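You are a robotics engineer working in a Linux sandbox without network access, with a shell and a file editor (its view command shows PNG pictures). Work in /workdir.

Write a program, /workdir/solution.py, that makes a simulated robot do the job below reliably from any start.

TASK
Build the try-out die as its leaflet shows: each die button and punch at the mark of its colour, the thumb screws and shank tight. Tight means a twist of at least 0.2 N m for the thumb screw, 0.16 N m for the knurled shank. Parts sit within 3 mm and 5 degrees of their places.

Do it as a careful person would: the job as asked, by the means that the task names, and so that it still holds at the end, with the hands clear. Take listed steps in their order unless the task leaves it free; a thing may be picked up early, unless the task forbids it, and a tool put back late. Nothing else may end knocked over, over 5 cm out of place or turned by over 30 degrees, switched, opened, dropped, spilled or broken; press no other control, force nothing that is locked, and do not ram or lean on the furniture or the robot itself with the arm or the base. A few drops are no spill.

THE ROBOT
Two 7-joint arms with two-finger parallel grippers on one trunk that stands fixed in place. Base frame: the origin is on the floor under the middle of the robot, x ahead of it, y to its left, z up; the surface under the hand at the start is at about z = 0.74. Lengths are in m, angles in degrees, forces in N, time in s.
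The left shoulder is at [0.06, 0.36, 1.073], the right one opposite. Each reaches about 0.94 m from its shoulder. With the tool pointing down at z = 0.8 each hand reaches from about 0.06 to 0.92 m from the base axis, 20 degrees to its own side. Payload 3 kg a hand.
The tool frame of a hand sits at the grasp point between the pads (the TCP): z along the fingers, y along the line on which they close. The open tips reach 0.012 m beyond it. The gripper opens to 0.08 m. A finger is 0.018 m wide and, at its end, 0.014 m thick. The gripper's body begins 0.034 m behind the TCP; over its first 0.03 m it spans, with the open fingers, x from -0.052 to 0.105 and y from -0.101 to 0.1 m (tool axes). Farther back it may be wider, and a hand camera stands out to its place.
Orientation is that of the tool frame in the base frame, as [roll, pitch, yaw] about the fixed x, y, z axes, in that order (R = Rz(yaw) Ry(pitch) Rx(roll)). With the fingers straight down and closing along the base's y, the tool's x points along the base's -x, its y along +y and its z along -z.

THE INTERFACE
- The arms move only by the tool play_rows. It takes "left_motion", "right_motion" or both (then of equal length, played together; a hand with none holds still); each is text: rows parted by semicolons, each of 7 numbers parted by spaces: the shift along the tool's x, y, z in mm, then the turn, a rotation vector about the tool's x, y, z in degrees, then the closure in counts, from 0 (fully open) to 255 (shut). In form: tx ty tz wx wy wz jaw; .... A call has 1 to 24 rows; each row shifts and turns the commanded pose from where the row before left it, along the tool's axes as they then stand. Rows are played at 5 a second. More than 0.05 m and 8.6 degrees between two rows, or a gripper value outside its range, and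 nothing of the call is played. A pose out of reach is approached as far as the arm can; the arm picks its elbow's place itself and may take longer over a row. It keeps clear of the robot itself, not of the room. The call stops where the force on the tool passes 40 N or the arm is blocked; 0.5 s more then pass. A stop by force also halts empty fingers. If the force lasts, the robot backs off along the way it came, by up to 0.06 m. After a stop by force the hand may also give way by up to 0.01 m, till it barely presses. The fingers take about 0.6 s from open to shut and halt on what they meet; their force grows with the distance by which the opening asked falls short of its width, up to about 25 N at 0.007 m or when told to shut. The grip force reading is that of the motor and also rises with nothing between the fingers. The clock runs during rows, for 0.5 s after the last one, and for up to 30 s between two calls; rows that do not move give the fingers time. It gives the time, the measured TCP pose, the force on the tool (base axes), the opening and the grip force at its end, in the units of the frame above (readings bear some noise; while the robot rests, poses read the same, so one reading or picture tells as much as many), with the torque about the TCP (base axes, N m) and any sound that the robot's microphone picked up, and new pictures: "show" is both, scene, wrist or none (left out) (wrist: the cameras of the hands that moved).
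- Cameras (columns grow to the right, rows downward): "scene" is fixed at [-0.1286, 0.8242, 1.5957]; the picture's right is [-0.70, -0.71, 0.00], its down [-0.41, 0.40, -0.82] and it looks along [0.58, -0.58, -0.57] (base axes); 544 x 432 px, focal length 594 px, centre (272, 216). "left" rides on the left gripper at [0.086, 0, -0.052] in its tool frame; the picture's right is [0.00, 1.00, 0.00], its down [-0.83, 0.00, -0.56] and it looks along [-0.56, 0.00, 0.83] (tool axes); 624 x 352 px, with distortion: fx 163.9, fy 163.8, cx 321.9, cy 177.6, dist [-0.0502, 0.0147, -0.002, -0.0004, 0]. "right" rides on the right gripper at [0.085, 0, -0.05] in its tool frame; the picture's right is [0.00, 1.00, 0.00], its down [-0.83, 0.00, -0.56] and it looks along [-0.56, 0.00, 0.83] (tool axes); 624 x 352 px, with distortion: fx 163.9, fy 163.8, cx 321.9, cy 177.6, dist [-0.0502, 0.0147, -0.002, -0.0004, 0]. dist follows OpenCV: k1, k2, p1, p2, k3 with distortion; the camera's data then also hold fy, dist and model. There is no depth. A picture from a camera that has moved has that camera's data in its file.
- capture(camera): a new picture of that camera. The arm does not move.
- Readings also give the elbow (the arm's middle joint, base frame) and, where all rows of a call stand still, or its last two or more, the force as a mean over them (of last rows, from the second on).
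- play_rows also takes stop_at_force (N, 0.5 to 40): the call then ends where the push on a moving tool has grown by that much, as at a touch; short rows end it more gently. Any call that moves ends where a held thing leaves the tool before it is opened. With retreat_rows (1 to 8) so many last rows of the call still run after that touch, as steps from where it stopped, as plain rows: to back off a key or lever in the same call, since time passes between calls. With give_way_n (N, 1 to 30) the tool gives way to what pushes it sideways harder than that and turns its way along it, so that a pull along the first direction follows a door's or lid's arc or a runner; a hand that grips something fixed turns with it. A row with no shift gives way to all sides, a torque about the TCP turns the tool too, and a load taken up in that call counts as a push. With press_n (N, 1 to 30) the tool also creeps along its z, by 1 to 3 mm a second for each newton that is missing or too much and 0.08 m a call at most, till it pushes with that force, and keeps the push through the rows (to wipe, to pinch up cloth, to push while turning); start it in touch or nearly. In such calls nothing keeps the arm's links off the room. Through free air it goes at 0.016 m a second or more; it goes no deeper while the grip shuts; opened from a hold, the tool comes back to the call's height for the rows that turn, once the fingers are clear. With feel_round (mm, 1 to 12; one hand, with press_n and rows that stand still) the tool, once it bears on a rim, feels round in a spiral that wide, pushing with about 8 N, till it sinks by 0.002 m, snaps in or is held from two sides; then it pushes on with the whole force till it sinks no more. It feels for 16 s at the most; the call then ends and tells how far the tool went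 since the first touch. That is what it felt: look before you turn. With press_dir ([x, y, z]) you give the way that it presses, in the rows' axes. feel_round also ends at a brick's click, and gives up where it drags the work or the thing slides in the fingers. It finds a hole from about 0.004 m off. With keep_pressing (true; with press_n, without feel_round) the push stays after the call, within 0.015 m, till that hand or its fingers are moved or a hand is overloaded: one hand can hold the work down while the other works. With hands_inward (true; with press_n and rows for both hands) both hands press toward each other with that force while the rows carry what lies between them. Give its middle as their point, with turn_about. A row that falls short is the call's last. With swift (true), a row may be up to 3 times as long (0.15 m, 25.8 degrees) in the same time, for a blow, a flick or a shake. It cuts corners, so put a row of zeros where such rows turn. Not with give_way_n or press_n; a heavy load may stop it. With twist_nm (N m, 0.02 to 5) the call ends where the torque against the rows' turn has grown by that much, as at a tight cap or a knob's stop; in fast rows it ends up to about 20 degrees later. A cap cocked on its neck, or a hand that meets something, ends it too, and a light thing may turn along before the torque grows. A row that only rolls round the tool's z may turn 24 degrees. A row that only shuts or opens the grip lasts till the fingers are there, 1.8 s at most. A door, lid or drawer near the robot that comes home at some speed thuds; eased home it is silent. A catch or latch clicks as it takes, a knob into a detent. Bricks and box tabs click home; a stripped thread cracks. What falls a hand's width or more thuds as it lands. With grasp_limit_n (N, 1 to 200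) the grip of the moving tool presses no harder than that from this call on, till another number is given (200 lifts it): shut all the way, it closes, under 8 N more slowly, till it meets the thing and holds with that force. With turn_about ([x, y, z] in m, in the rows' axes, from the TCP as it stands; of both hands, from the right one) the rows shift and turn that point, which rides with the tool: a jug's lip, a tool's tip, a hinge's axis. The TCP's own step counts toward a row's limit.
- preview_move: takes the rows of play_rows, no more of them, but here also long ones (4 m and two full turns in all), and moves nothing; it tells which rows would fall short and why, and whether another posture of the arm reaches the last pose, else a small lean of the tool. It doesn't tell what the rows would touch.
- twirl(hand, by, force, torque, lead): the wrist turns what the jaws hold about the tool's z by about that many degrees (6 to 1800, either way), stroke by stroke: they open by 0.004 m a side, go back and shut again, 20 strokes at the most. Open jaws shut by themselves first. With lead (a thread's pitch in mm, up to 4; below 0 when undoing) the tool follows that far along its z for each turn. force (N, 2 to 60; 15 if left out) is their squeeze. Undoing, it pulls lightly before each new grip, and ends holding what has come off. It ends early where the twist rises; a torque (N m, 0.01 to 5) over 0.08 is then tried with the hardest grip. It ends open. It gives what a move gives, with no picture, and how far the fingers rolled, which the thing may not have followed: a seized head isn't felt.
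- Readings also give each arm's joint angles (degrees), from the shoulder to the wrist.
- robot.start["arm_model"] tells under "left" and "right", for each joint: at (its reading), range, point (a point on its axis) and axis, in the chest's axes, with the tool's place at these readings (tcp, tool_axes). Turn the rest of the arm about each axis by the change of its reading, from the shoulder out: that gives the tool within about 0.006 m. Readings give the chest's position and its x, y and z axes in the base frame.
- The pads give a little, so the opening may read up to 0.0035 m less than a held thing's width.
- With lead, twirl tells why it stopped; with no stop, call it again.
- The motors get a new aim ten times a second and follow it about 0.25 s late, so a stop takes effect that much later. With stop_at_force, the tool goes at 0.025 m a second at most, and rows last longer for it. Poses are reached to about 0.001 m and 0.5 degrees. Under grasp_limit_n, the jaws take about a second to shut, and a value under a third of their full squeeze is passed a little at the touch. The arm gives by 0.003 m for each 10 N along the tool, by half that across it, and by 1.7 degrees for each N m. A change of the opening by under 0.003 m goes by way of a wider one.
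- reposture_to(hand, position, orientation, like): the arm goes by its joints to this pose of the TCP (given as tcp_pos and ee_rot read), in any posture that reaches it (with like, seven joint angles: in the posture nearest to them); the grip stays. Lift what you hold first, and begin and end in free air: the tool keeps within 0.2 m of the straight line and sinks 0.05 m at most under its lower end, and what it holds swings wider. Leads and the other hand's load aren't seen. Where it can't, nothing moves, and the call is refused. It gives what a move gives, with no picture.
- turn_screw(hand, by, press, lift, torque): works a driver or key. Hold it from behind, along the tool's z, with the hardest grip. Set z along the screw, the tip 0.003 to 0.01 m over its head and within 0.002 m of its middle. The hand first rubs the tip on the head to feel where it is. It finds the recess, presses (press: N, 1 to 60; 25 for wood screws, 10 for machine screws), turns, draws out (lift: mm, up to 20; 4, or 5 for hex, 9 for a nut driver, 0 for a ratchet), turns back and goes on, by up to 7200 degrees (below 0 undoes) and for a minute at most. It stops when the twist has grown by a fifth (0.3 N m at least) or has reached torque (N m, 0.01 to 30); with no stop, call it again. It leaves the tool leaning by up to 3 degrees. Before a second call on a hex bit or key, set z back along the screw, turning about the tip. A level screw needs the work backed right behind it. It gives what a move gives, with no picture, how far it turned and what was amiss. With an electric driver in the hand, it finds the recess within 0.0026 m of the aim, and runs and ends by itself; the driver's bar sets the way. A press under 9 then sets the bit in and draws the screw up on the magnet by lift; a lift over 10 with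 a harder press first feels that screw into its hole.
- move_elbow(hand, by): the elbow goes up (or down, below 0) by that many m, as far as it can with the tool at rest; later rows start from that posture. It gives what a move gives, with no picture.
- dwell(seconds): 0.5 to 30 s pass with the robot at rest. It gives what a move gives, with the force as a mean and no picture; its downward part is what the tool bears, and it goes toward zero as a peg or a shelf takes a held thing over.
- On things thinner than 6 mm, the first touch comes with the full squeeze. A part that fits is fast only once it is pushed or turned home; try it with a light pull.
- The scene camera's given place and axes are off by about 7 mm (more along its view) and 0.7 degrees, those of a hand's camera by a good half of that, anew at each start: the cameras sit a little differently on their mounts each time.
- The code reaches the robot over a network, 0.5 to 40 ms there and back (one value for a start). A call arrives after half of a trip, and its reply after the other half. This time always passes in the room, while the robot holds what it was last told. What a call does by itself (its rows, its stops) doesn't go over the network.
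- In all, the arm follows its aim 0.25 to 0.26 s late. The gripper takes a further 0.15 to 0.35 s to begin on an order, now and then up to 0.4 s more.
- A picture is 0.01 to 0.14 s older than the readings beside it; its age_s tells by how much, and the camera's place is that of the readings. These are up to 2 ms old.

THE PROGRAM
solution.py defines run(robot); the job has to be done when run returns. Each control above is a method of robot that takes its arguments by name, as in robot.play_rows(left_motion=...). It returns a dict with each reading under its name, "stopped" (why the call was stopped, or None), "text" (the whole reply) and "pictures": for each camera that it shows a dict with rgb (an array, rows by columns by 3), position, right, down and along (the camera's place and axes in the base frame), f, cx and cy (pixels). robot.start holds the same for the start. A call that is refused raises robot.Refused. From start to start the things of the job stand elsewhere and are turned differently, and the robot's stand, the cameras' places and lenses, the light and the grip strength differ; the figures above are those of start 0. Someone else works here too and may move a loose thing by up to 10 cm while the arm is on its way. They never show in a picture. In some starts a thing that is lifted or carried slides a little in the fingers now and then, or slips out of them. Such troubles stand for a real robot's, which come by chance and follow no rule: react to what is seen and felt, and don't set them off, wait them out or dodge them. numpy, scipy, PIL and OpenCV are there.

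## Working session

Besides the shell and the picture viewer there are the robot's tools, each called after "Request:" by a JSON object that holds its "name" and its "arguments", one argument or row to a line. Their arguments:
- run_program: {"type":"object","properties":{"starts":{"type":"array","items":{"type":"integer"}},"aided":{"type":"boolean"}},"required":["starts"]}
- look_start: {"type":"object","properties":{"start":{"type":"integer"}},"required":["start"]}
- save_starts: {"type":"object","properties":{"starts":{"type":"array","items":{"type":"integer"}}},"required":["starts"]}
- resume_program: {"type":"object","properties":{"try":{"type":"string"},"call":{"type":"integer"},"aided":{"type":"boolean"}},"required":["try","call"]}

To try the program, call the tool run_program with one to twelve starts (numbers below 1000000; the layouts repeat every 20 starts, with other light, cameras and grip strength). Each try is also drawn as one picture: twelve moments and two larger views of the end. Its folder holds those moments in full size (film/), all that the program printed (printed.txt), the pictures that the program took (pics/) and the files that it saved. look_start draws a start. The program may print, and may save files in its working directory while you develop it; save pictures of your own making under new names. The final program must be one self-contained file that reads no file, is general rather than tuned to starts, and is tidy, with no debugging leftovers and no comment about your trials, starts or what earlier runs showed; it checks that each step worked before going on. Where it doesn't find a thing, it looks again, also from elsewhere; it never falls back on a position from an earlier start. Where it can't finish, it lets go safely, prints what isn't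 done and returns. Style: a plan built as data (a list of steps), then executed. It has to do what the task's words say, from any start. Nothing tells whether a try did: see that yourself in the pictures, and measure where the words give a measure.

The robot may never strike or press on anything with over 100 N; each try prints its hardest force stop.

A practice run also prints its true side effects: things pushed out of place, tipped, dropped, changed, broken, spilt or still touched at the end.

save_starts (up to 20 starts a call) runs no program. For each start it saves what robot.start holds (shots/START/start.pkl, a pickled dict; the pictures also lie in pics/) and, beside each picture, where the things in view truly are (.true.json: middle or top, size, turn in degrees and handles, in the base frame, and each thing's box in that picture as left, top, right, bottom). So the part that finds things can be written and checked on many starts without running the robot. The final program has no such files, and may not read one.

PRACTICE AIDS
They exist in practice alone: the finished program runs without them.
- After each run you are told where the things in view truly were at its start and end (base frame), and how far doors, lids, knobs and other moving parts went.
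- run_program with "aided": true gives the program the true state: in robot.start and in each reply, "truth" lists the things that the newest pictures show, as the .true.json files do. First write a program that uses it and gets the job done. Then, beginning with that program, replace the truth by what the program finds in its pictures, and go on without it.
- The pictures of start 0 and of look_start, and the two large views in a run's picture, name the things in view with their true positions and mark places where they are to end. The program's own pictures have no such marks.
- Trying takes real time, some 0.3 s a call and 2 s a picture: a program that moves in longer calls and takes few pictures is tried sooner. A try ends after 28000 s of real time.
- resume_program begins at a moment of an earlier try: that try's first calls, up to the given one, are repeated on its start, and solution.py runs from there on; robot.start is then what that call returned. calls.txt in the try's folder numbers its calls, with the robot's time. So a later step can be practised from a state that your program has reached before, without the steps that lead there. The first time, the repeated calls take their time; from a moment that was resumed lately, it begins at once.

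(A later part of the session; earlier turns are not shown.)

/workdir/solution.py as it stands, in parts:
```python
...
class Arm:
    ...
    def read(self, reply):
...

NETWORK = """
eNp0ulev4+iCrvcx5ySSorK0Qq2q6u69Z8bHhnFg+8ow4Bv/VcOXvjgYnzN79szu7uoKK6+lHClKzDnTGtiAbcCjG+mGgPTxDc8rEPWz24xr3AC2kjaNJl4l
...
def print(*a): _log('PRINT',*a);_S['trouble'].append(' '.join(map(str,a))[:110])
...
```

```bash
cd /workdir && sed -n 1,256p src/60_planning.py
```

```text
# ------------------------------------------------------------------ choosing grips, views and ways

BLOCKED = 100.0  # the cost of what cannot be done
DICE = np.random.default_rng(0)
SPINS = np.array([turn("z", angle) for angle in range(0, 360, 15)])
STAND_OFF = frame(-UP * 0.06)  # from where a hand comes to what the other one holds


def cheapest(costs, further_costs):
    """The least total cost and its index. The further costs are dear to work out, so only those that matter are."""
    order, best = np.argsort(costs), (BLOCKED, 0)
    for first in range(0, len(order), 48):
        indices = order[first:first + 48]
        if costs[indices[0]] >= min(best[0] - 0.1, BLOCKED):
            break
        best = min(best, *zip(costs[indices] + further_costs(indices), indices))
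    return best


def hand(opening, caution=1.0, closing=0.0):
    """The pieces of a hand in the tool's frame, each with the room that it wants."""
    jaws = fingers(round(opening / MM), round(closing / MM))
    return [(Body(jaws, np.eye(4)), 5 * MM * caution), (Body(PALM, np.eye(4)), 10 * MM * caution)]


def crowding(pieces, poses, bodies, leaving=False):
    """For each pose: what it costs that the pieces which ride on it come near the bodies.

    When leaving, nothing is too near that is no nearer than at the first pose.
    """
    costs = np.zeros(len(poses))
    for body, (piece, room) in itertools.product(bodies, pieces):
        free = costs < BLOCKED
        if not free.any():
            break
        gaps = body.gaps(piece.shape, poses[free] @ piece.pose, room)
        least = min(room / 8, 1.25 * MM, gaps[0] - MM / 2 if leaving else room)
        costs[free] += 3 * (1 - np.maximum(gaps, 0) / room) ** 2 + (5 if body.movable else BLOCKED) * (gaps < least)
    return costs


def strain(arm, poses, bodies, leaving=False):
    """For each tool pose: what it costs that a joint comes near its limit, or the wrist or forearm near the bodies."""
    joints, slack = arm.linkage.solve(poses)
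    _, pivots, axes = arm.linkage.forward(joints)
    elbow, wrist, across = pivots[:, 3], pivots[:, 5], 0.06 * axes[:, 5]
    balls = np.stack([wrist + share * (elbow - wrist) + side * across for share in (0, 0.3, 0.6) for side in (-1, 1)], 1)
    gaps = np.min([body.distance(balls, 0.1).min(1) for body in bodies], 0) - 0.06
    least_slack, least_gap = (np.clip(slack[0] - 5, -40, 4), min(gaps[0] - MM, 0)) if leaving else (4, 0)
    return (3 * np.clip(1 - slack / 25, 0, 1) ** 2 + 3 * (1 - gaps / 0.04) ** 2
            + BLOCKED * ((slack < least_slack) | (gaps < least_gap)))


def trouble_at(arm, pieces, poses, bodies, leaving=False):
    costs = crowding(pieces, poses, bodies, leaving)
    if np.any(costs < BLOCKED):
        costs[costs < BLOCKED] += strain(arm, poses[costs < BLOCKED], bodies, leaving)
    return costs


def trouble_along(arm, pieces, poses, shifts, bodies):
    """For each pose: the worst trouble at any of these shifts from it."""
    costs = np.zeros(len(poses))
    for shift in shifts:
        free = costs < BLOCKED
        costs[free] = np.maximum(costs[free], trouble_at(arm, pieces, shifted(poses, shift)[free], bodies))
    return costs


def snag_cost(arms, part, poses):
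    """For each tool pose: what it costs to be like those from which a hand has failed to move the part."""
    snags = [snag @ spin for arm in arms for snag, place in arm.snags for spin in SPINS[::12]
             if norm(place - part.middle) < 0.01]
    return sum(45 * np.maximum(1 - norm(((poses - snag) * (0.5, 0.5, 0.5, 20)).reshape(-1, 16)), 0) for snag in snags)


def lean_cost(poses):
    lean = np.degrees(np.arccos(np.clip(-poses[:, 2, 2], -1, 1)))
    return lean / 40 + BLOCKED * (lean > 95)


def way_cost(arm, places, scene):
    """What a metre of way costs at these places. A part is best carried low, and away from the front edge."""
    return 5 + 30 * bool(arm.load) * (places[:, 2] - BENCH_Z) / np.clip(scene.from_front_edge(places) + 0.02, 0.02, 0.17)


def low_way(arm, direct, pieces, scene):
    """Knots for the cheapest way through a lattice of poses beside and above those of a direct way."""
    cells = lattice(range(len(direct)), range(-5, 6), range(9)).reshape(-1, 3).astype(int)
    aside = turn("z", heading((direct[-1] - direct[0])[:, 3]))[:3, 1]
    poses = shifted(direct[cells[:, 0]], np.outer(cells[:, 1] * 0.025, aside))
    poses[:, 2, 3] = direct[:, 2, 3].min() + cells[:, 2] * 0.02
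    places, bodies = poses[:, :3, 3], scene.bodies()
    bodies += [Body(BERTH, frame((*part.middle[:2], BENCH_Z)), movable=True) for part in scene.loose if part.kind in PUNCHES]
    costs = way_cost(arm, places, scene) + 40 * trouble_at(arm, pieces, poses, bodies)
    a, b = KDTree(cells).query_pairs(1, p=np.inf, output_type="ndarray").T
    links = sparse.csr_matrix(((costs[a] + costs[b]) * (norm(places[a] - places[b]) + 3 * MM), (a, b)), (len(cells),) * 2)
    first, last = (np.argmin(norm((poses - end).reshape(-1, 16))) for end in direct[[0, -1]])
    onward, way = sparse.csgraph.dijkstra(links, False, last, return_predecessors=True)[1], [first]
    while way[-1] != last:
        way.append(onward[way[-1]])
    return poses[way[1:-1]]


def route(arm, target, scene):
    """Knots for a clear way to a pose, with the wrist turning the way round that it can go."""
    start, bodies, ends = arm.pose, scene.bodies(), np.array([arm.pose, target])[:, :3, 3]
    shares = np.linspace(0, 1, 7 + 2 * int(norm(ends[1] - ends[0]) / 0.08))[:, None]
    direct = np.array([nudged(start, step_between(start, target) * share) for share in shares])
    by_joints = arm.linkage.forward(arm.joints + shares * (arm.linkage.solve([target])[0] - arm.joints))[0]
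    if np.degrees(norm(step_between(direct[len(shares) // 2], by_joints[len(shares) // 2])[3:])) > 25:
        direct[1:-1, :3, :3] = by_joints[1:-1, :3, :3]
    pieces = hand(max(arm.width, arm.opening), 3) + ([(arm.load, 15 * MM)] if arm.load else [])
    depths, to_level = np.maximum(scene.from_front_edge(ends), 0), ends[:, 2].max() - ends[:, 2]
    usual = [np.outer(rises, UP) + np.outer(np.clip(depths, *lane) - depths, scene.bench.pose[:3, 0])
             for lane in ((0, 1), (0, 0.17), (0, 0.08), (0.12, 1))
             for rises in [(0, 0)] + [to_level + rise for rise in (0, 0.02, 0.045, 0.07, 0.1, 0.15)]]
    swerves = DICE.uniform((-0.25, -0.12, 0), (0.04, 0.12, 0.2), (150, 2, 3)) @ scene.bench.pose[:3, :3].T
    ways = [(extra, shifted(direct, first + shares * (last - first)))
            for extra, shifts in ((0, np.unique(usual, axis=0)), (12, swerves)) for first, last in shifts]
    if arm.load and norm(ends[1] - ends[0]) > 0.05:
        ways.append((-5, low_way(arm, direct, pieces, scene)))
    options, best = [], (np.inf, None)
    for extra, knots in ways:
        places = np.vstack([ends[0], knots[:, :3, 3], ends[1]])
        cost = extra + norm(np.diff(places, axis=0)) @ way_cost(arm, (places[1:] + places[:-1]) / 2, scene)
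        options.append((cost, [*knots, target]))
    for cost, knots in sorted(options, key=lambda option: option[0]):
        if cost < best[0]:
            troubles = trouble_at(arm, pieces, np.array([start, *along_lines([start, *knots], 0.012, 6)]), bodies, True)
            troubles = np.maximum(troubles[2:-1] - min(troubles[0], troubles[-1], 3), 0)
            if (worst := troubles.max(initial=0)) < BLOCKED / 2:
                best = min(best, (cost + worst + troubles.sum() / 2, knots), key=lambda option: option[0])
    if best[1] is None:
        raise Trouble(f"the {arm.name} hand finds no clear way")
    return best[1]


def viewpoint(arm, place, scene, earlier):
    """A tool pose from which the camera sees a place close up, and from another side than in the earlier views."""
    offsets = lattice((-0.03, 0.02, 0.07), (-0.07, 0, 0.07), (0.05, 0.07, 0.09, 0.115, 0.15, 0.2)).reshape(-1, 3)
    turns = np.concatenate([SPINS @ DOWN @ turn("y", lean) for lean in (0, -25, 25)])
    poses = shifted(turns[:, None] @ np.array([frame(-offset) for offset in offsets]), place).reshape(-1, 4, 4)
    eye = arm.camera.mount[:3, 3]
    sights, bodies = apply(poses, [eye])[:, 0] - place, scene.bodies()
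    costs = norm(sights) / 0.04 + 2 * lean_cost(poses) + norm(poses[:, :3, 0] - arm.pose[:3, 0])
    costs += DICE.uniform(0, 0.5, len(poses))
    costs += 4 * np.tile(fingers(round(arm.opening / MM)).shape.hit(eye, offsets - eye, 12 * MM) < 1, len(turns))
    for body in bodies:
        if body.distance(place) > 3 * MM:
            costs += 4 * (body.hit(place, unit(sights), 2 * MM) < norm(sights))
    for view in earlier:
        costs += 6 * np.maximum(1 - norm(unit(sights) - unit(view.eye - place)) / 0.7, 0)
    bodies.insert(0, Body(CLUTTER, scene.bench.pose))
    cost, index = cheapest(costs, lambda indices: trouble_at(arm, hand(arm.opening, 3), poses[indices], bodies))
    if cost >= BLOCKED:
        raise Trouble(f"the {arm.name} hand finds no place to look from")
    return poses[index]


@functools.cache
def holds(kind):
    """The ways to hold a part: its poses in the tool's frame, the widths between the pads, and the costs."""
    shape, found = kind.shape, []
    layers = shape.rounds[:, 2:] * (1, 1, 2) if kind.is_round else [(*shape.boxes[0, 2], shape.size[1])]
    pitches, depths = range(-170, 181, 10) if kind.is_round else range(-30, 31, 10), np.array([0, 3, 5, 7, 8.5, 10]) * MM
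    for height, pitch, depth in itertools.product(np.array(kind.grips) * MM, pitches, depths):
        low, high, width = next(layer for layer in layers if layer[0] < height < layer[1])
        pose = frame(UP * depth) @ turn("y", pitch) @ DOWN @ frame(-UP * height)
        x, _, z = apply(pose, lattice(np.linspace(-3, 3, 7) * MM, [0], spread(low, high, MM / 2)).reshape(-1, 3)).T
        on_pad = (np.abs(x) < 9 * MM) & (z > -7 * MM) & (z < 12 * MM)
        share, hull = on_pad.mean() * max((high - low) / (13 * MM), 1), apply(pose, shape.hull)
        if (share > 0.28 and PALM.shape.distance(hull).min() > 3 * MM
                and fingers(round(width / MM) + 1).shape.distance(hull).min() > 0):
            shallowness = 6 * max(1 - share, 0) + 200 * max(z[on_pad].min() + 2 * MM, 0)
            found.append((pose, width, shallowness + 30 * abs(shape.high[2] - 6 * MM - height) * kind.is_round))
    if kind.is_round:
        for aside, depth, end in itertools.product((-6, 0, 6), (3, 6, 8.5, 10, 11.5), (-90, 90)):
            pose = frame((aside * MM, 0, depth * MM)) @ DOWN @ turn("x", end) @ frame(-shape.middle)
            found.append((pose, shape.size[2], 3 + (depth + abs(aside)) / 4))
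    else:
        found += [(rolled(Body(kind, pose), 180), width, cost) for pose, width, cost in found]
        by_middle = Body(kind, frame(UP * 12 * MM) @ DOWN @ frame(-shape.boxes[0].mean(1)))
        found += [(rolled(by_middle, angle), shape.boxes[0, 2, 1], 3) for angle in (-90, 90)]
    if len(shape.marks):
        found += [(pose @ turn("z", 180), width, cost) for pose, width, cost in found]
    return [np.array(column) for column in zip(*found)]


def likenesses(kind):
    """The turns that leave a part as it was."""
    turns = SPINS if kind.is_round else SPINS[:1] if len(kind.shape.marks) else SPINS[::12]
    return np.concatenate([turns, end_for_end(kind) @ turns]) if kind.ends_alike else turns


@dataclasses.dataclass
class Target:
    """Where a part may be put: its poses, what each costs, how far it slides in and how far it may be let fall."""

    poses: np.ndarray
    costs: np.ndarray
    slide: float = 0.0
    fall: float = 0.0

    @classmethod
    def at(cls, part, slide, fall):
        poses = part.pose @ likenesses(part.kind)
        return cls(poses, np.zeros(len(poses)), slide, fall)


def plan_release(arm, hold, width, target, bodies):
    """The cheapest way to put down what is held so: the cost, which pose, and how far above it is let go."""
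    falls = np.unique(np.linspace(0, target.fall, 5 + int(target.fall / 0.012)))
    tools = target.poses @ inverse(hold)
    poses = np.concatenate([shifted(tools, UP * fall) for fall in falls])
    costs = np.add.outer(2 * falls / (target.fall + 5 * MM), target.costs + lean_cost(tools)).ravel()
    pieces = hand(width + 10 * MM, 1, 9 * MM)

    def further_costs(indices):
        totals = trouble_at(arm, pieces, poses[indices], bodies)
        free = totals < BLOCKED
        totals[free] += trouble_at(arm, pieces, shifted(tools[indices[free] % len(tools)], UP * (target.slide + 0.025)), bodies)
        return totals

    cost, index = cheapest(costs, further_costs)
    return cost, index % len(tools), falls[index // len(tools)]


def sweep(pose, shifts):
    """Poses on the way from a pose through these shifts from it."""
    return np.array([pose, *along_lines([pose, *(shifted(pose, shift) for shift in shifts)], 6 * MM, 8)])


def ways_in_and_out(arm, grasp, load, opening, bodies):
    """The cost, and the shifts from a grasp by which the open hand comes and by which it leaves with the part.

    The way is straight up where that is clear, else out from under what is over it.
    """
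    resting = Body(load.kind, grasp @ load.pose)
    gaps = {body: body.gaps(resting.shape, resting.pose[None], 0.02)[0] for body in bodies}
    near = [body for body in bodies if gaps[body] < 0.02]
    heights = np.arange(0.03, 0.1, 0.01)
    lifted = crowding([(load, 10 * MM)], np.array([shifted(grasp, UP * height) for height in heights]), near)
    rise = UP * heights[np.argmin(lifted + 20 * heights)]
    directions = (turn("z", heading(grasp[:3, 1])) @ SPINS[::3])[:, :3, 0]
    sideways = [UP * 5 * MM + direction * run for run in (0.015, 0.035, 0.06) for direction in directions]
    for cost, way_out in [(0, [rise])] + [(1 + 20 * norm(side), [UP * 5 * MM, side, side + rise]) for side in sideways]:
        poses = sweep(grasp, way_out)
        poses[:, 2, 3] = np.maximum(poses[:, 2, 3], grasp[2, 3] + 4 * MM)
        if (all(body.movable or body.gaps(load.shape, poses @ load.pose, MM).min() > min(gaps[body], 0) - 1.5 * MM
                for body in bodies) and crowding(hand(opening), poses, bodies).max() < BLOCKED):
            for way_in in [rise], way_out:
                if crowding(hand(opening), sweep(grasp, way_in), [resting, *bodies]).max() < BLOCKED:
                    return cost + trouble_at(arm, hand(opening), poses[-1:], bodies)[0], way_in, way_out
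```

```bash
cd /workdir && cat src/*.py > solution.py && python -m py_compile solution.py && cp solution.py keep/solution_033.py && rm -rf keep/src_033 && cp -r src keep/src_033 && python - <<'E'
import ast,re
s=open('/workdir/solution.py').read();t=ast.parse(s)
names=[n.name for n in ast.walk(t) if isinstance(n,(ast.FunctionDef,ast.ClassDef))]
names+=[x.id for n in t.body if isinstance(n,ast.Assign) for tg in n.targets for x in ast.walk(tg) if isinstance(x,ast.Name)]
names+=[(a.asname or a.name) for n in t.body if isinstance(n,(ast.Import,ast.ImportFrom)) for a in n.names]
code=s[:s.index('NETWORK =')+12]
print([n for n in set(names) if len(re.findall(r'\b'+n+r'\b',code))<2], 'open(' in code, len(s), max(map(len,s.split('\n'))))
E
sed -n 1,30p solution.py; df -h /workdir | tail -1
```

```text
['BRIGHT'] False 151806 130
import base64
import collections
import contextlib
import dataclasses
import functools
import itertools
import re
import zlib

import cv2
import numpy as np
from scipy import ndimage, sparse
from scipy.spatial import KDTree
from scipy.spatial.transform import Rotation

MM = 0.001
UP = np.array([0.0, 0.0, 1.0])


# ------------------------------------------------------------------ geometry

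def frame(position=(0, 0, 0), axes=None):
    """A pose as a 4 x 4 matrix."""
    pose = np.eye(4)
    pose[:3, 3] = position
    if axes is not None:
        pose[:3, :3] = axes
    return pose


/dev/vda        252G   21G   61G  26% /
```

Request:
{"name": "run_program", "arguments": {
  "starts": [210,211,212,213,214,215,216,217,218,219]
}}

```text
start 210: the program ran to its end; ended at 1933 s after 895 calls; force stops 0; side effects: none; picture: runs/033_start210/film.png
truly, at the start (base frame, m): die shoe middle [0.623, -0.214, 0.792], turned 125.0 degrees; gold die button middle [0.53, 0.087, 0.75], turned 164.0 degrees; gold punch middle [0.76, 0.196, 0.769], turned -58.0 degrees; black die button middle [0.583, 0.233, 0.762], turned -90.0 degrees; black punch middle [0.761, 0.107, 0.769], turned 92.0 degrees; silver die button middle [0.545, 0.196, 0.75], turned 127.0 degrees; silver punch middle [0.73, 0.228, 0.783], turned -90.0 degrees; brass collar middle [0.81, 0.038, 0.748], turned 154.0 degrees; die spring middle [0.823, 0.126, 0.755], turned 108.0 degrees; brass collar middle [0.786, 0.243, 0.748], turned -165.0 degrees; die spring middle [0.718, 0.281, 0.751], turned -178.0 degrees; guide plate middle [0.756, -0.551, 0.767], turned -95.0 degrees; punch plate middle [0.613, -0.539, 0.768], turned -95.0 degrees; top plate middle [0.685, -0.545, 0.775], turned -95.0 degrees; thumb screw middle [0.604, -0.032, 0.761], turned 159.0 degrees; thumb screw middle [0.691, -0.005, 0.761], turned -25.0 degrees
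truly, at the end (base frame, m): die shoe middle [0.604, -0.177, 0.792], turned 85.0 degrees; die spring middle [0.597, -0.253, 0.803], turned 80.0 degrees; guide plate middle [0.604, -0.177, 0.783], turned 84.0 degrees; punch plate middle [0.604, -0.177, 0.824], turned -95.0 degrees; top plate middle [0.603, -0.177, 0.843], turned -95.0 degrees; thumb screw middle [0.599, -0.225, 0.843], turned 156.0 degrees; thumb screw middle [0.608, -0.129, 0.843], turned 96.0 degrees; knurled shank middle [0.603, -0.177, 0.866], turned 5.0 degrees
The die is built.

start 211: the program ran to its end; ended at 2462 s after 1115 calls; force stops 0; side effects: none; picture: runs/033_start211/film.png
truly, at the start (base frame, m): die shoe middle [0.621, -0.164, 0.792], turned -44.0 degrees; gold die button middle [0.599, 0.125, 0.762], turned 8.0 degrees; gold punch middle [0.7, 0.171, 0.758], turned -54.0 degrees; black die button middle [0.577, 0.287, 0.75], turned -67.0 degrees; black punch middle [0.711, 0.067, 0.781], turned 178.0 degrees; silver die button middle [0.58, 0.164, 0.762], turned -36.0 degrees; silver punch middle [0.8, 0.224, 0.769], turned 124.0 degrees; brass collar middle [0.711, 0.268, 0.754], turned 56.0 degrees; die spring middle [0.533, 0.124, 0.755], turned 15.0 degrees; brass collar middle [0.637, 0.324, 0.748], turned -134.0 degrees; die spring middle [0.778, 0.283, 0.755], turned 124.0 degrees; guide plate middle [0.727, -0.538, 0.767], turned -90.0 degrees; punch plate middle [0.654, -0.375, 0.753], turned 101.0 degrees; top plate middle [0.808, -0.553, 0.753], turned -78.0 degrees; thumb screw middle [0.631, 0.048, 0.775], turned -90.0 degrees; thumb screw middle [0.684, -0.019, 0.761], turned 160.0 degrees
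truly, at the end (base frame, m): die shoe middle [0.592, -0.107, 0.792], turned -89.0 degrees; gold punch middle [0.75, 0.178, 0.758], turned -142.0 degrees; black punch middle [0.711, 0.067, 0.781], turned 178.0 degrees; silver punch middle [0.729, 0.128, 0.783], turned 112.0 degrees; die spring middle [0.591, -0.031, 0.803], turned -83.0 degrees; brass collar middle [0.591, -0.031, 0.77], turned 144.0 degrees; die spring middle [0.593, -0.183, 0.803], turned -30.0 degrees; guide plate middle [0.592, -0.107, 0.783], turned -89.0 degrees; punch plate middle [0.592, -0.107, 0.824], turned 91.0 degrees; top plate middle [0.808, -0.553, 0.753], turned -78.0 degrees; thumb screw middle [0.631, 0.048, 0.775], turned -90.0 degrees; thumb screw middle [0.684, -0.019, 0.761], turned 160.0 degrees; knurled shank middle [0.581, 0.211, 0.772], turned -148.0 degrees
fit the brass collar: the brass collar does not go in
fit the brass collar: the fingers did not close on the brass collar
fit the gold punch: the gold punch does not come to sit in its place
fit the gold punch: the gold punch does not come to sit in its place
fit the gold punch: the gold punch can neither be gripped nor pushed free
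fit the gold punch: the gold punch can neither be gripped nor pushed free
fit the gold punch: the gold punch can neither be gripped nor pushed free
fit the gold punch: the gold punch can neither be gripped nor pushed free
fit the gold punch: the gold punch can neither be gripped nor pushed free
fit the gold punch: the gold punch can neither be gripped nor pushed free
Not done: fit the gold punch; fit the black punch; fit the silver punch; fit the top plate; fit the thumb screw; fit the thumb screw; tighten the thumb screw; tighten the thumb screw; fit the knurled shank; tighten the knurled shank

start 212: the program ran to its end; ended at 1811 s after 810 calls; force stops 0; side effects: none; picture: runs/033_start212/film.png
truly, at the start (base frame, m): die shoe middle [0.61, -0.135, 0.792], turned -64.0 degrees; gold die button middle [0.544, 0.191, 0.75], turned -31.0 degrees; gold punch middle [0.801, 0.27, 0.769], turned 64.0 degrees; black die button middle [0.606, 0.37, 0.75], turned -89.0 degrees; black punch middle [0.768, 0.215, 0.769], turned 13.0 degrees; silver die button middle [0.583, 0.288, 0.762], turned -90.0 degrees; silver punch middle [0.763, 0.344, 0.769], turned -156.0 degrees; brass collar middle [0.571, 0.413, 0.748], turned 124.0 degrees; die spring middle [0.827, 0.325, 0.755], turned 106.0 degrees; brass collar middle [0.617, 0.274, 0.76], turned -172.0 degrees; die spring middle [0.632, 0.031, 0.755], turned -47.0 degrees; guide plate middle [0.761, -0.442, 0.767], turned -87.0 degrees; punch plate middle [0.618, -0.45, 0.768], turned -87.0 degrees; top plate middle [0.689, -0.446, 0.775], turned -87.0 degrees; thumb screw middle [0.631, 0.148, 0.775], turned -90.0 degrees; thumb screw middle [0.679, 0.148, 0.775], turned -90.0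 degrees
truly, at the end (base frame, m): die shoe middle [0.599, -0.11, 0.792], turned -93.0 degrees; die spring middle [0.594, -0.186, 0.803], turned -10.0 degrees; die spring middle [0.603, -0.035, 0.803], turned -175.0 degrees; guide plate middle [0.599, -0.11, 0.783], turned -93.0 degrees; punch plate middle [0.599, -0.111, 0.824], turned -93.0 degrees; top plate middle [0.598, -0.111, 0.843], turned -93.0 degrees; thumb screw middle [0.596, -0.158, 0.843], turned 10.0 degrees; thumb screw middle [0.602, -0.063, 0.843], turned 31.0 degrees; knurled shank middle [0.598, -0.111, 0.866], turned 13.0 degrees
The die is built.

start 213: the program ran to its end; ended at 2023 s after 967 calls; force stops 0; side effects: none; picture: runs/033_start213/film.png
truly, at the start (base frame, m): die shoe middle [0.614, -0.075, 0.792], turned 121.0 degrees; gold die button middle [0.531, 0.305, 0.75], turned -56.0 degrees; gold punch middle [0.758, 0.315, 0.769], turned 39.0 degrees; black die button middle [0.607, 0.43, 0.748], turned 178.0 degrees; black punch middle [0.777, 0.224, 0.769], turned -60.0 degrees; silver die button middle [0.539, 0.351, 0.748], turned 110.0 degrees; silver punch middle [0.793, 0.42, 0.769], turned -143.0 degrees; brass collar middle [0.576, 0.132, 0.748], turned 57.0 degrees; die spring middle [0.781, 0.378, 0.751], turned -90.0 degrees; brass collar middle [0.557, 0.079, 0.748], turned 2.0 degrees; die spring middle [0.691, 0.48, 0.755], turned 7.0 degrees; guide plate middle [0.737, -0.391, 0.767], turned -92.0 degrees; punch plate middle [0.593, -0.387, 0.768], turned -92.0 degrees; top plate middle [0.665, -0.389, 0.775], turned -92.0 degrees; thumb screw middle [0.631, 0.198, 0.775], turned -90.0 degrees; thumb screw middle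 [0.707, 0.154, 0.761], turned 142.0 degrees
truly, at the end (base frame, m): die shoe middle [0.627, -0.006, 0.792], turned 71.0 degrees; die spring middle [0.602, -0.079, 0.803], turned -94.0 degrees; guide plate middle [0.627, -0.007, 0.783], turned 71.0 degrees; punch plate middle [0.627, -0.007, 0.824], turned -109.0 degrees; top plate middle [0.627, -0.007, 0.843], turned -109.0 degrees; thumb screw middle [0.643, 0.039, 0.843], turned 1.0 degrees; thumb screw middle [0.612, -0.052, 0.843], turned -31.0 degrees; knurled shank middle [0.627, -0.007, 0.866], turned 133.0 degrees; plate board middle [0.665, -0.389, 0.751], turned -92.0 degrees
fit the brass collar: the brass collar is no longer where it was
The die is built.

start 214: the program ran to its end; ended at 1857 s after 835 calls; force stops 0; side effects: none; picture: runs/033_start214/film.png
truly, at the start (base frame, m): die shoe middle [0.623, -0.11, 0.792], turned -70.0 degrees; gold die button middle [0.557, 0.227, 0.762], turned 37.0 degrees; gold punch middle [0.806, 0.245, 0.769], turned -32.0 degrees; black die button middle [0.573, 0.355, 0.762], turned 176.0 degrees; black punch middle [0.748, 0.129, 0.781], turned 21.0 degrees; silver die button middle [0.583, 0.288, 0.762], turned -90.0 degrees; silver punch middle [0.73, 0.328, 0.783], turned -90.0 degrees; brass collar middle [0.529, 0.327, 0.748], turned -65.0 degrees; die spring middle [0.661, 0.122, 0.767], turned -79.0 degrees; brass collar middle [0.746, 0.375, 0.748], turned -81.0 degrees; die spring middle [0.605, 0.175, 0.767], turned -172.0 degrees; guide plate middle [0.733, -0.446, 0.767], turned -93.0 degrees; punch plate middle [0.532, -0.414, 0.746], turned 90.0 degrees; top plate middle [0.661, -0.443, 0.775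], turned -93.0 degrees; thumb screw middle [0.618, 0.052, 0.761], turned 58.0 degrees; thumb screw middle [0.683, 0.067, 0.761], turned -64.0 degrees
truly, at the end (base frame, m): die shoe middle [0.59, -0.097, 0.792], turned -89.0 degrees; brass collar middle [0.589, -0.021, 0.77], turned -166.0 degrees; die spring middle [0.589, -0.021, 0.803], turned -71.0 degrees; die spring middle [0.593, -0.174, 0.803], turned -174.0 degrees; guide plate middle [0.59, -0.097, 0.783], turned -89.0 degrees; punch plate middle [0.591, -0.097, 0.824], turned 91.0 degrees; top plate middle [0.59, -0.097, 0.843], turned -89.0 degrees; thumb screw middle [0.592, -0.145, 0.843], turned -50.0 degrees; thumb screw middle [0.589, -0.049, 0.843], turned 77.0 degrees; knurled shank middle [0.59, -0.097, 0.866], turned -45.0 degrees; plate board middle [0.661, -0.443, 0.751], turned -93.0 degrees
The die is built.

start 215: the program ran to its end; ended at 1874 s after 875 calls; force stops 0; side effects: none; picture: runs/033_start215/film.png
truly, at the start (base frame, m): die shoe middle [0.615, -0.047, 0.792], turned -33.0 degrees; gold die button middle [0.536, 0.301, 0.75], turned -139.0 degrees; gold punch middle [0.783, 0.302, 0.769], turned 129.0 degrees; black die button middle [0.609, 0.471, 0.75], turned -133.0 degrees; black punch middle [0.785, 0.234, 0.769], turned -33.0 degrees; silver die button middle [0.562, 0.339, 0.762], turned -115.0 degrees; silver punch middle [0.794, 0.386, 0.769], turned 15.0 degrees; brass collar middle [0.62, 0.094, 0.748], turned -170.0 degrees; die spring middle [0.829, 0.359, 0.755], turned -74.0 degrees; brass collar middle [0.584, 0.153, 0.748], turned 99.0 degrees; die spring middle [0.689, 0.438, 0.755], turned -36.0 degrees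; guide plate middle [0.727, -0.403, 0.767], turned -97.0 degrees; punch plate middle [0.584, -0.386, 0.768], turned -97.0 degrees; top plate middle [0.655, -0.395, 0.775], turned -97.0 degrees; thumb screw middle [0.638, 0.165, 0.761], turned -111.0 degrees; thumb screw middle [0.695, 0.178, 0.773], turned 65.0 degrees
truly, at the end (base frame, m): die shoe middle [0.611, -0.056, 0.792], turned -85.0 degrees; brass collar middle [0.604, 0.02, 0.77], turned 59.0 degrees; die spring middle [0.604, 0.02, 0.803], turned -161.0 degrees; die spring middle [0.619, -0.132, 0.803], turned 144.0 degrees; guide plate middle [0.612, -0.056, 0.783], turned -85.0 degrees; punch plate middle [0.611, -0.056, 0.824], turned -85.0 degrees; top plate middle [0.612, -0.056, 0.843], turned -85.0 degrees; thumb screw middle [0.616, -0.104, 0.843], turned 85.0 degrees; thumb screw middle [0.607, -0.008, 0.843], turned -101.0 degrees; knurled shank middle [0.612, -0.056, 0.866], turned -144.0 degrees; plate board middle [0.655, -0.395, 0.751], turned -97.0 degrees
The die is built.

start 216: the program ran to its end; ended at 1879 s after 853 calls; force stops 0; side effects: none; picture: runs/033_start216/film.png
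truly, at the start (base frame, m): die shoe middle [0.618, -0.106, 0.792], turned -158.0 degrees; gold die button middle [0.569, 0.217, 0.762], turned 51.0 degrees; gold punch middle [0.697, 0.252, 0.758], turned -112.0 degrees; black die button middle [0.562, 0.422, 0.75], turned 125.0 degrees; black punch middle [0.73, 0.228, 0.783], turned -90.0 degrees; silver die button middle [0.526, 0.275, 0.75], turned 35.0 degrees; silver punch middle [0.701, 0.334, 0.781], turned -37.0 degrees; brass collar middle [0.806, 0.295, 0.748], turned -120.0 degrees; die spring middle [0.701, 0.085, 0.755], turned -46.0 degrees; brass collar middle [0.532, 0.236, 0.748], turned -7.0 degrees; die spring middle [0.668, 0.416, 0.755], turned 177.0 degrees; guide plate middle [0.704, -0.443, 0.767], turned -90.0 degrees; punch plate middle [0.56, -0.444, 0.768], turned -90.0 degrees; top plate middle [0.655, -0.285, 0.753], turned -150.0 degrees; thumb screw middle [0.627, 0.119, 0.773], turned -23.0 degrees; thumb screw middle [0.679, 0.148, 0.775], turned -90.0 degrees
truly, at the end (base frame, m): die shoe middle [0.627, -0.05, 0.792], turned -115.0 degrees; gold punch middle [0.637, -0.028, 0.809], turned 6.0 degrees; black punch middle [0.626, -0.051, 0.809], turned 150.0 degrees; silver punch middle [0.616, -0.073, 0.809], turned -152.0 degrees; brass collar middle [0.595, -0.12, 0.77], turned -57.0 degrees; die spring middle [0.66, 0.018, 0.803], turned -179.0 degrees; brass collar middle [0.66, 0.018, 0.77], turned 72.0 degrees; die spring middle [0.595, -0.119, 0.803], turned -9.0 degrees; guide plate middle [0.627, -0.051, 0.783], turned -115.0 degrees; punch plate middle [0.627, -0.051, 0.824], turned -115.0 degrees; top plate middle [0.626, -0.051, 0.843], turned -115.0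 degrees; thumb screw middle [0.606, -0.094, 0.843], turned -168.0 degrees; thumb screw middle [0.647, -0.007, 0.843], turned 27.0 degrees; knurled shank middle [0.626, -0.051, 0.866], turned -19.0 degrees; plate board middle [0.632, -0.443, 0.751], turned -90.0 degrees
The die is built.

start 217: the program ran to its end; ended at 1637 s after 848 calls; force stops 0; side effects: none; picture: runs/033_start217/film.png
truly, at the start (base frame, m): die shoe middle [0.618, -0.106, 0.792], turned 113.0 degrees; gold die button middle [0.531, 0.269, 0.75], turned 45.0 degrees; gold punch middle [0.73, 0.278, 0.783], turned -90.0 degrees; black die button middle [0.595, 0.387, 0.75], turned -23.0 degrees; black punch middle [0.772, 0.167, 0.769], turned 121.0 degrees; silver die button middle [0.583, 0.288, 0.762], turned -90.0 degrees; silver punch middle [0.79, 0.382, 0.769], turned -168.0 degrees; brass collar middle [0.768, 0.225, 0.748], turned 122.0 degrees; die spring middle [0.683, 0.342, 0.767], turned 30.0 degrees; brass collar middle [0.8, 0.298, 0.748], turned -159.0 degrees; die spring middle [0.556, 0.095, 0.755], turned -33.0 degrees; guide plate middle [0.705, -0.435, 0.767], turned -88.0 degrees; punch plate middle [0.561, -0.441, 0.768], turned -88.0 degrees; top plate middle [0.633, -0.438, 0.775], turned -88.0 degrees; thumb screw middle [0.634, 0.093, 0.748], turned 83.0 degrees; thumb screw middle [0.701, 0.149, 0.774], turned -45.0 degrees
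truly, at the end (base frame, m): die shoe middle [0.587, -0.118, 0.792], turned 93.0 degrees; die spring middle [0.583, -0.043, 0.803], turned 1.0 degrees; guide plate middle [0.588, -0.118, 0.783], turned 93.0 degrees; punch plate middle [0.587, -0.118, 0.824], turned -87.0 degrees; top plate middle [0.587, -0.118, 0.843], turned -87.0 degrees; thumb screw middle [0.59, -0.166, 0.843], turned 111.0 degrees; thumb screw middle [0.585, -0.07, 0.849], turned -156.0 degrees; knurled shank middle [0.654, 0.253, 0.772], turned -65.0 degrees; try-out die leaflet middle [0.835, -0.107, 0.873], turned -90.0 degrees; plate board middle [0.633, -0.438, 0.751], turned -88.0 degrees; spares carton middle [0.874, -0.196, 1.185], turned -92.0 degrees; spares carton middle [0.882, -0.137, 1.185], turned -87.0 degrees; spares carton middle [0.878, -0.078, 1.185], turned -94.0 degrees; spares carton middle [0.878, -0.255, 1.185], turned -90.0 degrees; spares carton middle [0.874, -0.019, 1.185], turned -86.0 degrees; punch board middle [0.655, 0.238, 0.772], turned -90.0 degrees
fit the silver die button: the silver die button is no longer where it was
tighten the thumb screw: the right hand finds no clear way
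tighten the thumb screw: the right hand finds no clear way
tighten the thumb screw: the right hand finds no clear way
tighten the thumb screw: the right hand finds no clear way
tighten the thumb screw: the right hand finds no clear way
tighten the thumb screw: the right hand finds no clear way
tighten the thumb screw: the right hand finds no clear way
tighten the thumb screw: the right hand finds no clear way
Not done: tighten the thumb screw; tighten the thumb screw; fit the knurled shank; tighten the knurled shank
take the hands away: the right hand finds no clear way
take the hands away: the right hand finds no clear way
take the hands away: the right hand finds no clear way
take the hands away: the right hand finds no clear way
take the hands away: the right hand finds no clear way
take the hands away: the right hand finds no clear way
take the hands away: the right hand finds no clear way
take the hands away: the right hand finds no clear way

start 218: the program ran to its end; ended at 2934 s after 1359 calls; force stops 0; side effects: none; picture: runs/033_start218/film.png
truly, at the start (base frame, m): die shoe middle [0.635, 0.001, 0.792], turned 63.0 degrees; gold die button middle [0.53, 0.303, 0.75], turned 162.0 degrees; gold punch middle [0.708, 0.348, 0.758], turned -179.0 degrees; black die button middle [0.583, 0.433, 0.762], turned -90.0 degrees; black punch middle [0.785, 0.294, 0.769], turned -65.0 degrees; silver die button middle [0.615, 0.39, 0.762], turned 157.0 degrees; silver punch middle [0.712, 0.497, 0.746], turned -176.0 degrees; brass collar middle [0.561, 0.508, 0.748], turned -146.0 degrees; die spring middle [0.812, 0.409, 0.755], turned -47.0 degrees; brass collar middle [0.524, -0.087, 0.748], turned -75.0 degrees; die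 spring middle [0.61, 0.524, 0.755], turned 177.0 degrees; guide plate middle [0.723, -0.34, 0.767], turned -90.0 degrees; punch plate middle [0.579, -0.34, 0.768], turned -90.0 degrees; top plate middle [0.822, -0.329, 0.753], turned -146.0 degrees; thumb screw middle [0.631, 0.248, 0.775], turned -90.0 degrees; thumb screw middle [0.647, 0.167, 0.761], turned 59.0 degrees
truly, at the end (base frame, m): die shoe middle [0.625, 0.014, 0.792], turned 72.0 degrees; die spring middle [0.602, -0.058, 0.803], turned 92.0 degrees; guide plate middle [0.625, 0.013, 0.783], turned 72.0 degrees; punch plate middle [0.625, 0.013, 0.824], turned -109.0 degrees; top plate middle [0.625, 0.013, 0.843], turned -108.0 degrees; thumb screw middle [0.64, 0.059, 0.843], turned -143.0 degrees; thumb screw middle [0.61, -0.032, 0.843], turned -73.0 degrees; knurled shank middle [0.625, 0.013, 0.866], turned 64.0 degrees; plate board middle [0.651, -0.34, 0.751], turned -90.0 degrees; punch board middle [0.655, 0.338, 0.772], turned -90.0 degrees
fit the gold punch: the gold punch does not come to sit in its place
fit the gold punch: the gold punch can neither be gripped nor pushed free
fit the gold punch: the gold punch can neither be gripped nor pushed free
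fit the gold punch: the gold punch can neither be gripped nor pushed free
The die is built.

start 219: the program ran to its end; ended at 1845 s after 860 calls; force stops 0; side effects: none; picture: runs/033_start219/film.png
truly, at the start (base frame, m): die shoe middle [0.599, -0.183, 0.792], turned -78.0 degrees; gold die button middle [0.523, 0.127, 0.75], turned -10.0 degrees; gold punch middle [0.762, 0.145, 0.769], turned -6.0 degrees; black die button middle [0.583, 0.233, 0.762], turned -90.0 degrees; black punch middle [0.712, 0.084, 0.781], turned -93.0 degrees; silver die button middle [0.534, 0.174, 0.75], turned -131.0 degrees; silver punch middle [0.697, 0.233, 0.781], turned -102.0 degrees; brass collar middle [0.567, 0.134, 0.76], turned -7.0 degrees; die spring middle [0.554, 0.293, 0.755], turned 33.0 degrees; brass collar middle [0.527, 0.216, 0.748], turned -58.0 degrees; die spring middle [0.786, 0.19, 0.755], turned 52.0 degrees; guide plate middle [0.727, -0.538, 0.767], turned -90.0 degrees; punch plate middle [0.612, -0.357, 0.746], turned -175.0 degrees; top plate middle [0.6, -0.54, 0.765], turned 3.0 degrees; thumb screw middle [0.606, 0.044, 0.773], turned -48.0 degrees; thumb screw middle [0.658, -0.04, 0.761], turned -149.0 degrees
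truly, at the end (base frame, m): die shoe middle [0.595, -0.13, 0.792], turned -81.0 degrees; die spring middle [0.606, -0.206, 0.803], turned -59.0 degrees; die spring middle [0.583, -0.055, 0.803], turned 100.0 degrees; guide plate middle [0.595, -0.13, 0.783], turned -81.0 degrees; punch plate middle [0.594, -0.13, 0.824], turned -81.0 degrees; top plate middle [0.594, -0.131, 0.843], turned 99.0 degrees; thumb screw middle [0.587, -0.083, 0.843], turned 51.0 degrees; thumb screw middle [0.602, -0.178, 0.843], turned -169.0 degrees; knurled shank middle [0.594, -0.131, 0.866], turned 110.0 degrees
The die is built.
```

Request:
{"name": "save_starts", "arguments": {
  "starts": [211,217,218]
}}

```text
shots/211: start.pkl, pics/000_scene.true.json, pics/000_right.true.json, pics/000_left.true.json
shots/217: start.pkl, pics/000_scene.true.json, pics/000_right.true.json, pics/000_left.true.json
shots/218: start.pkl, pics/000_scene.true.json, pics/000_right.true.json, pics/000_left.true.json
```

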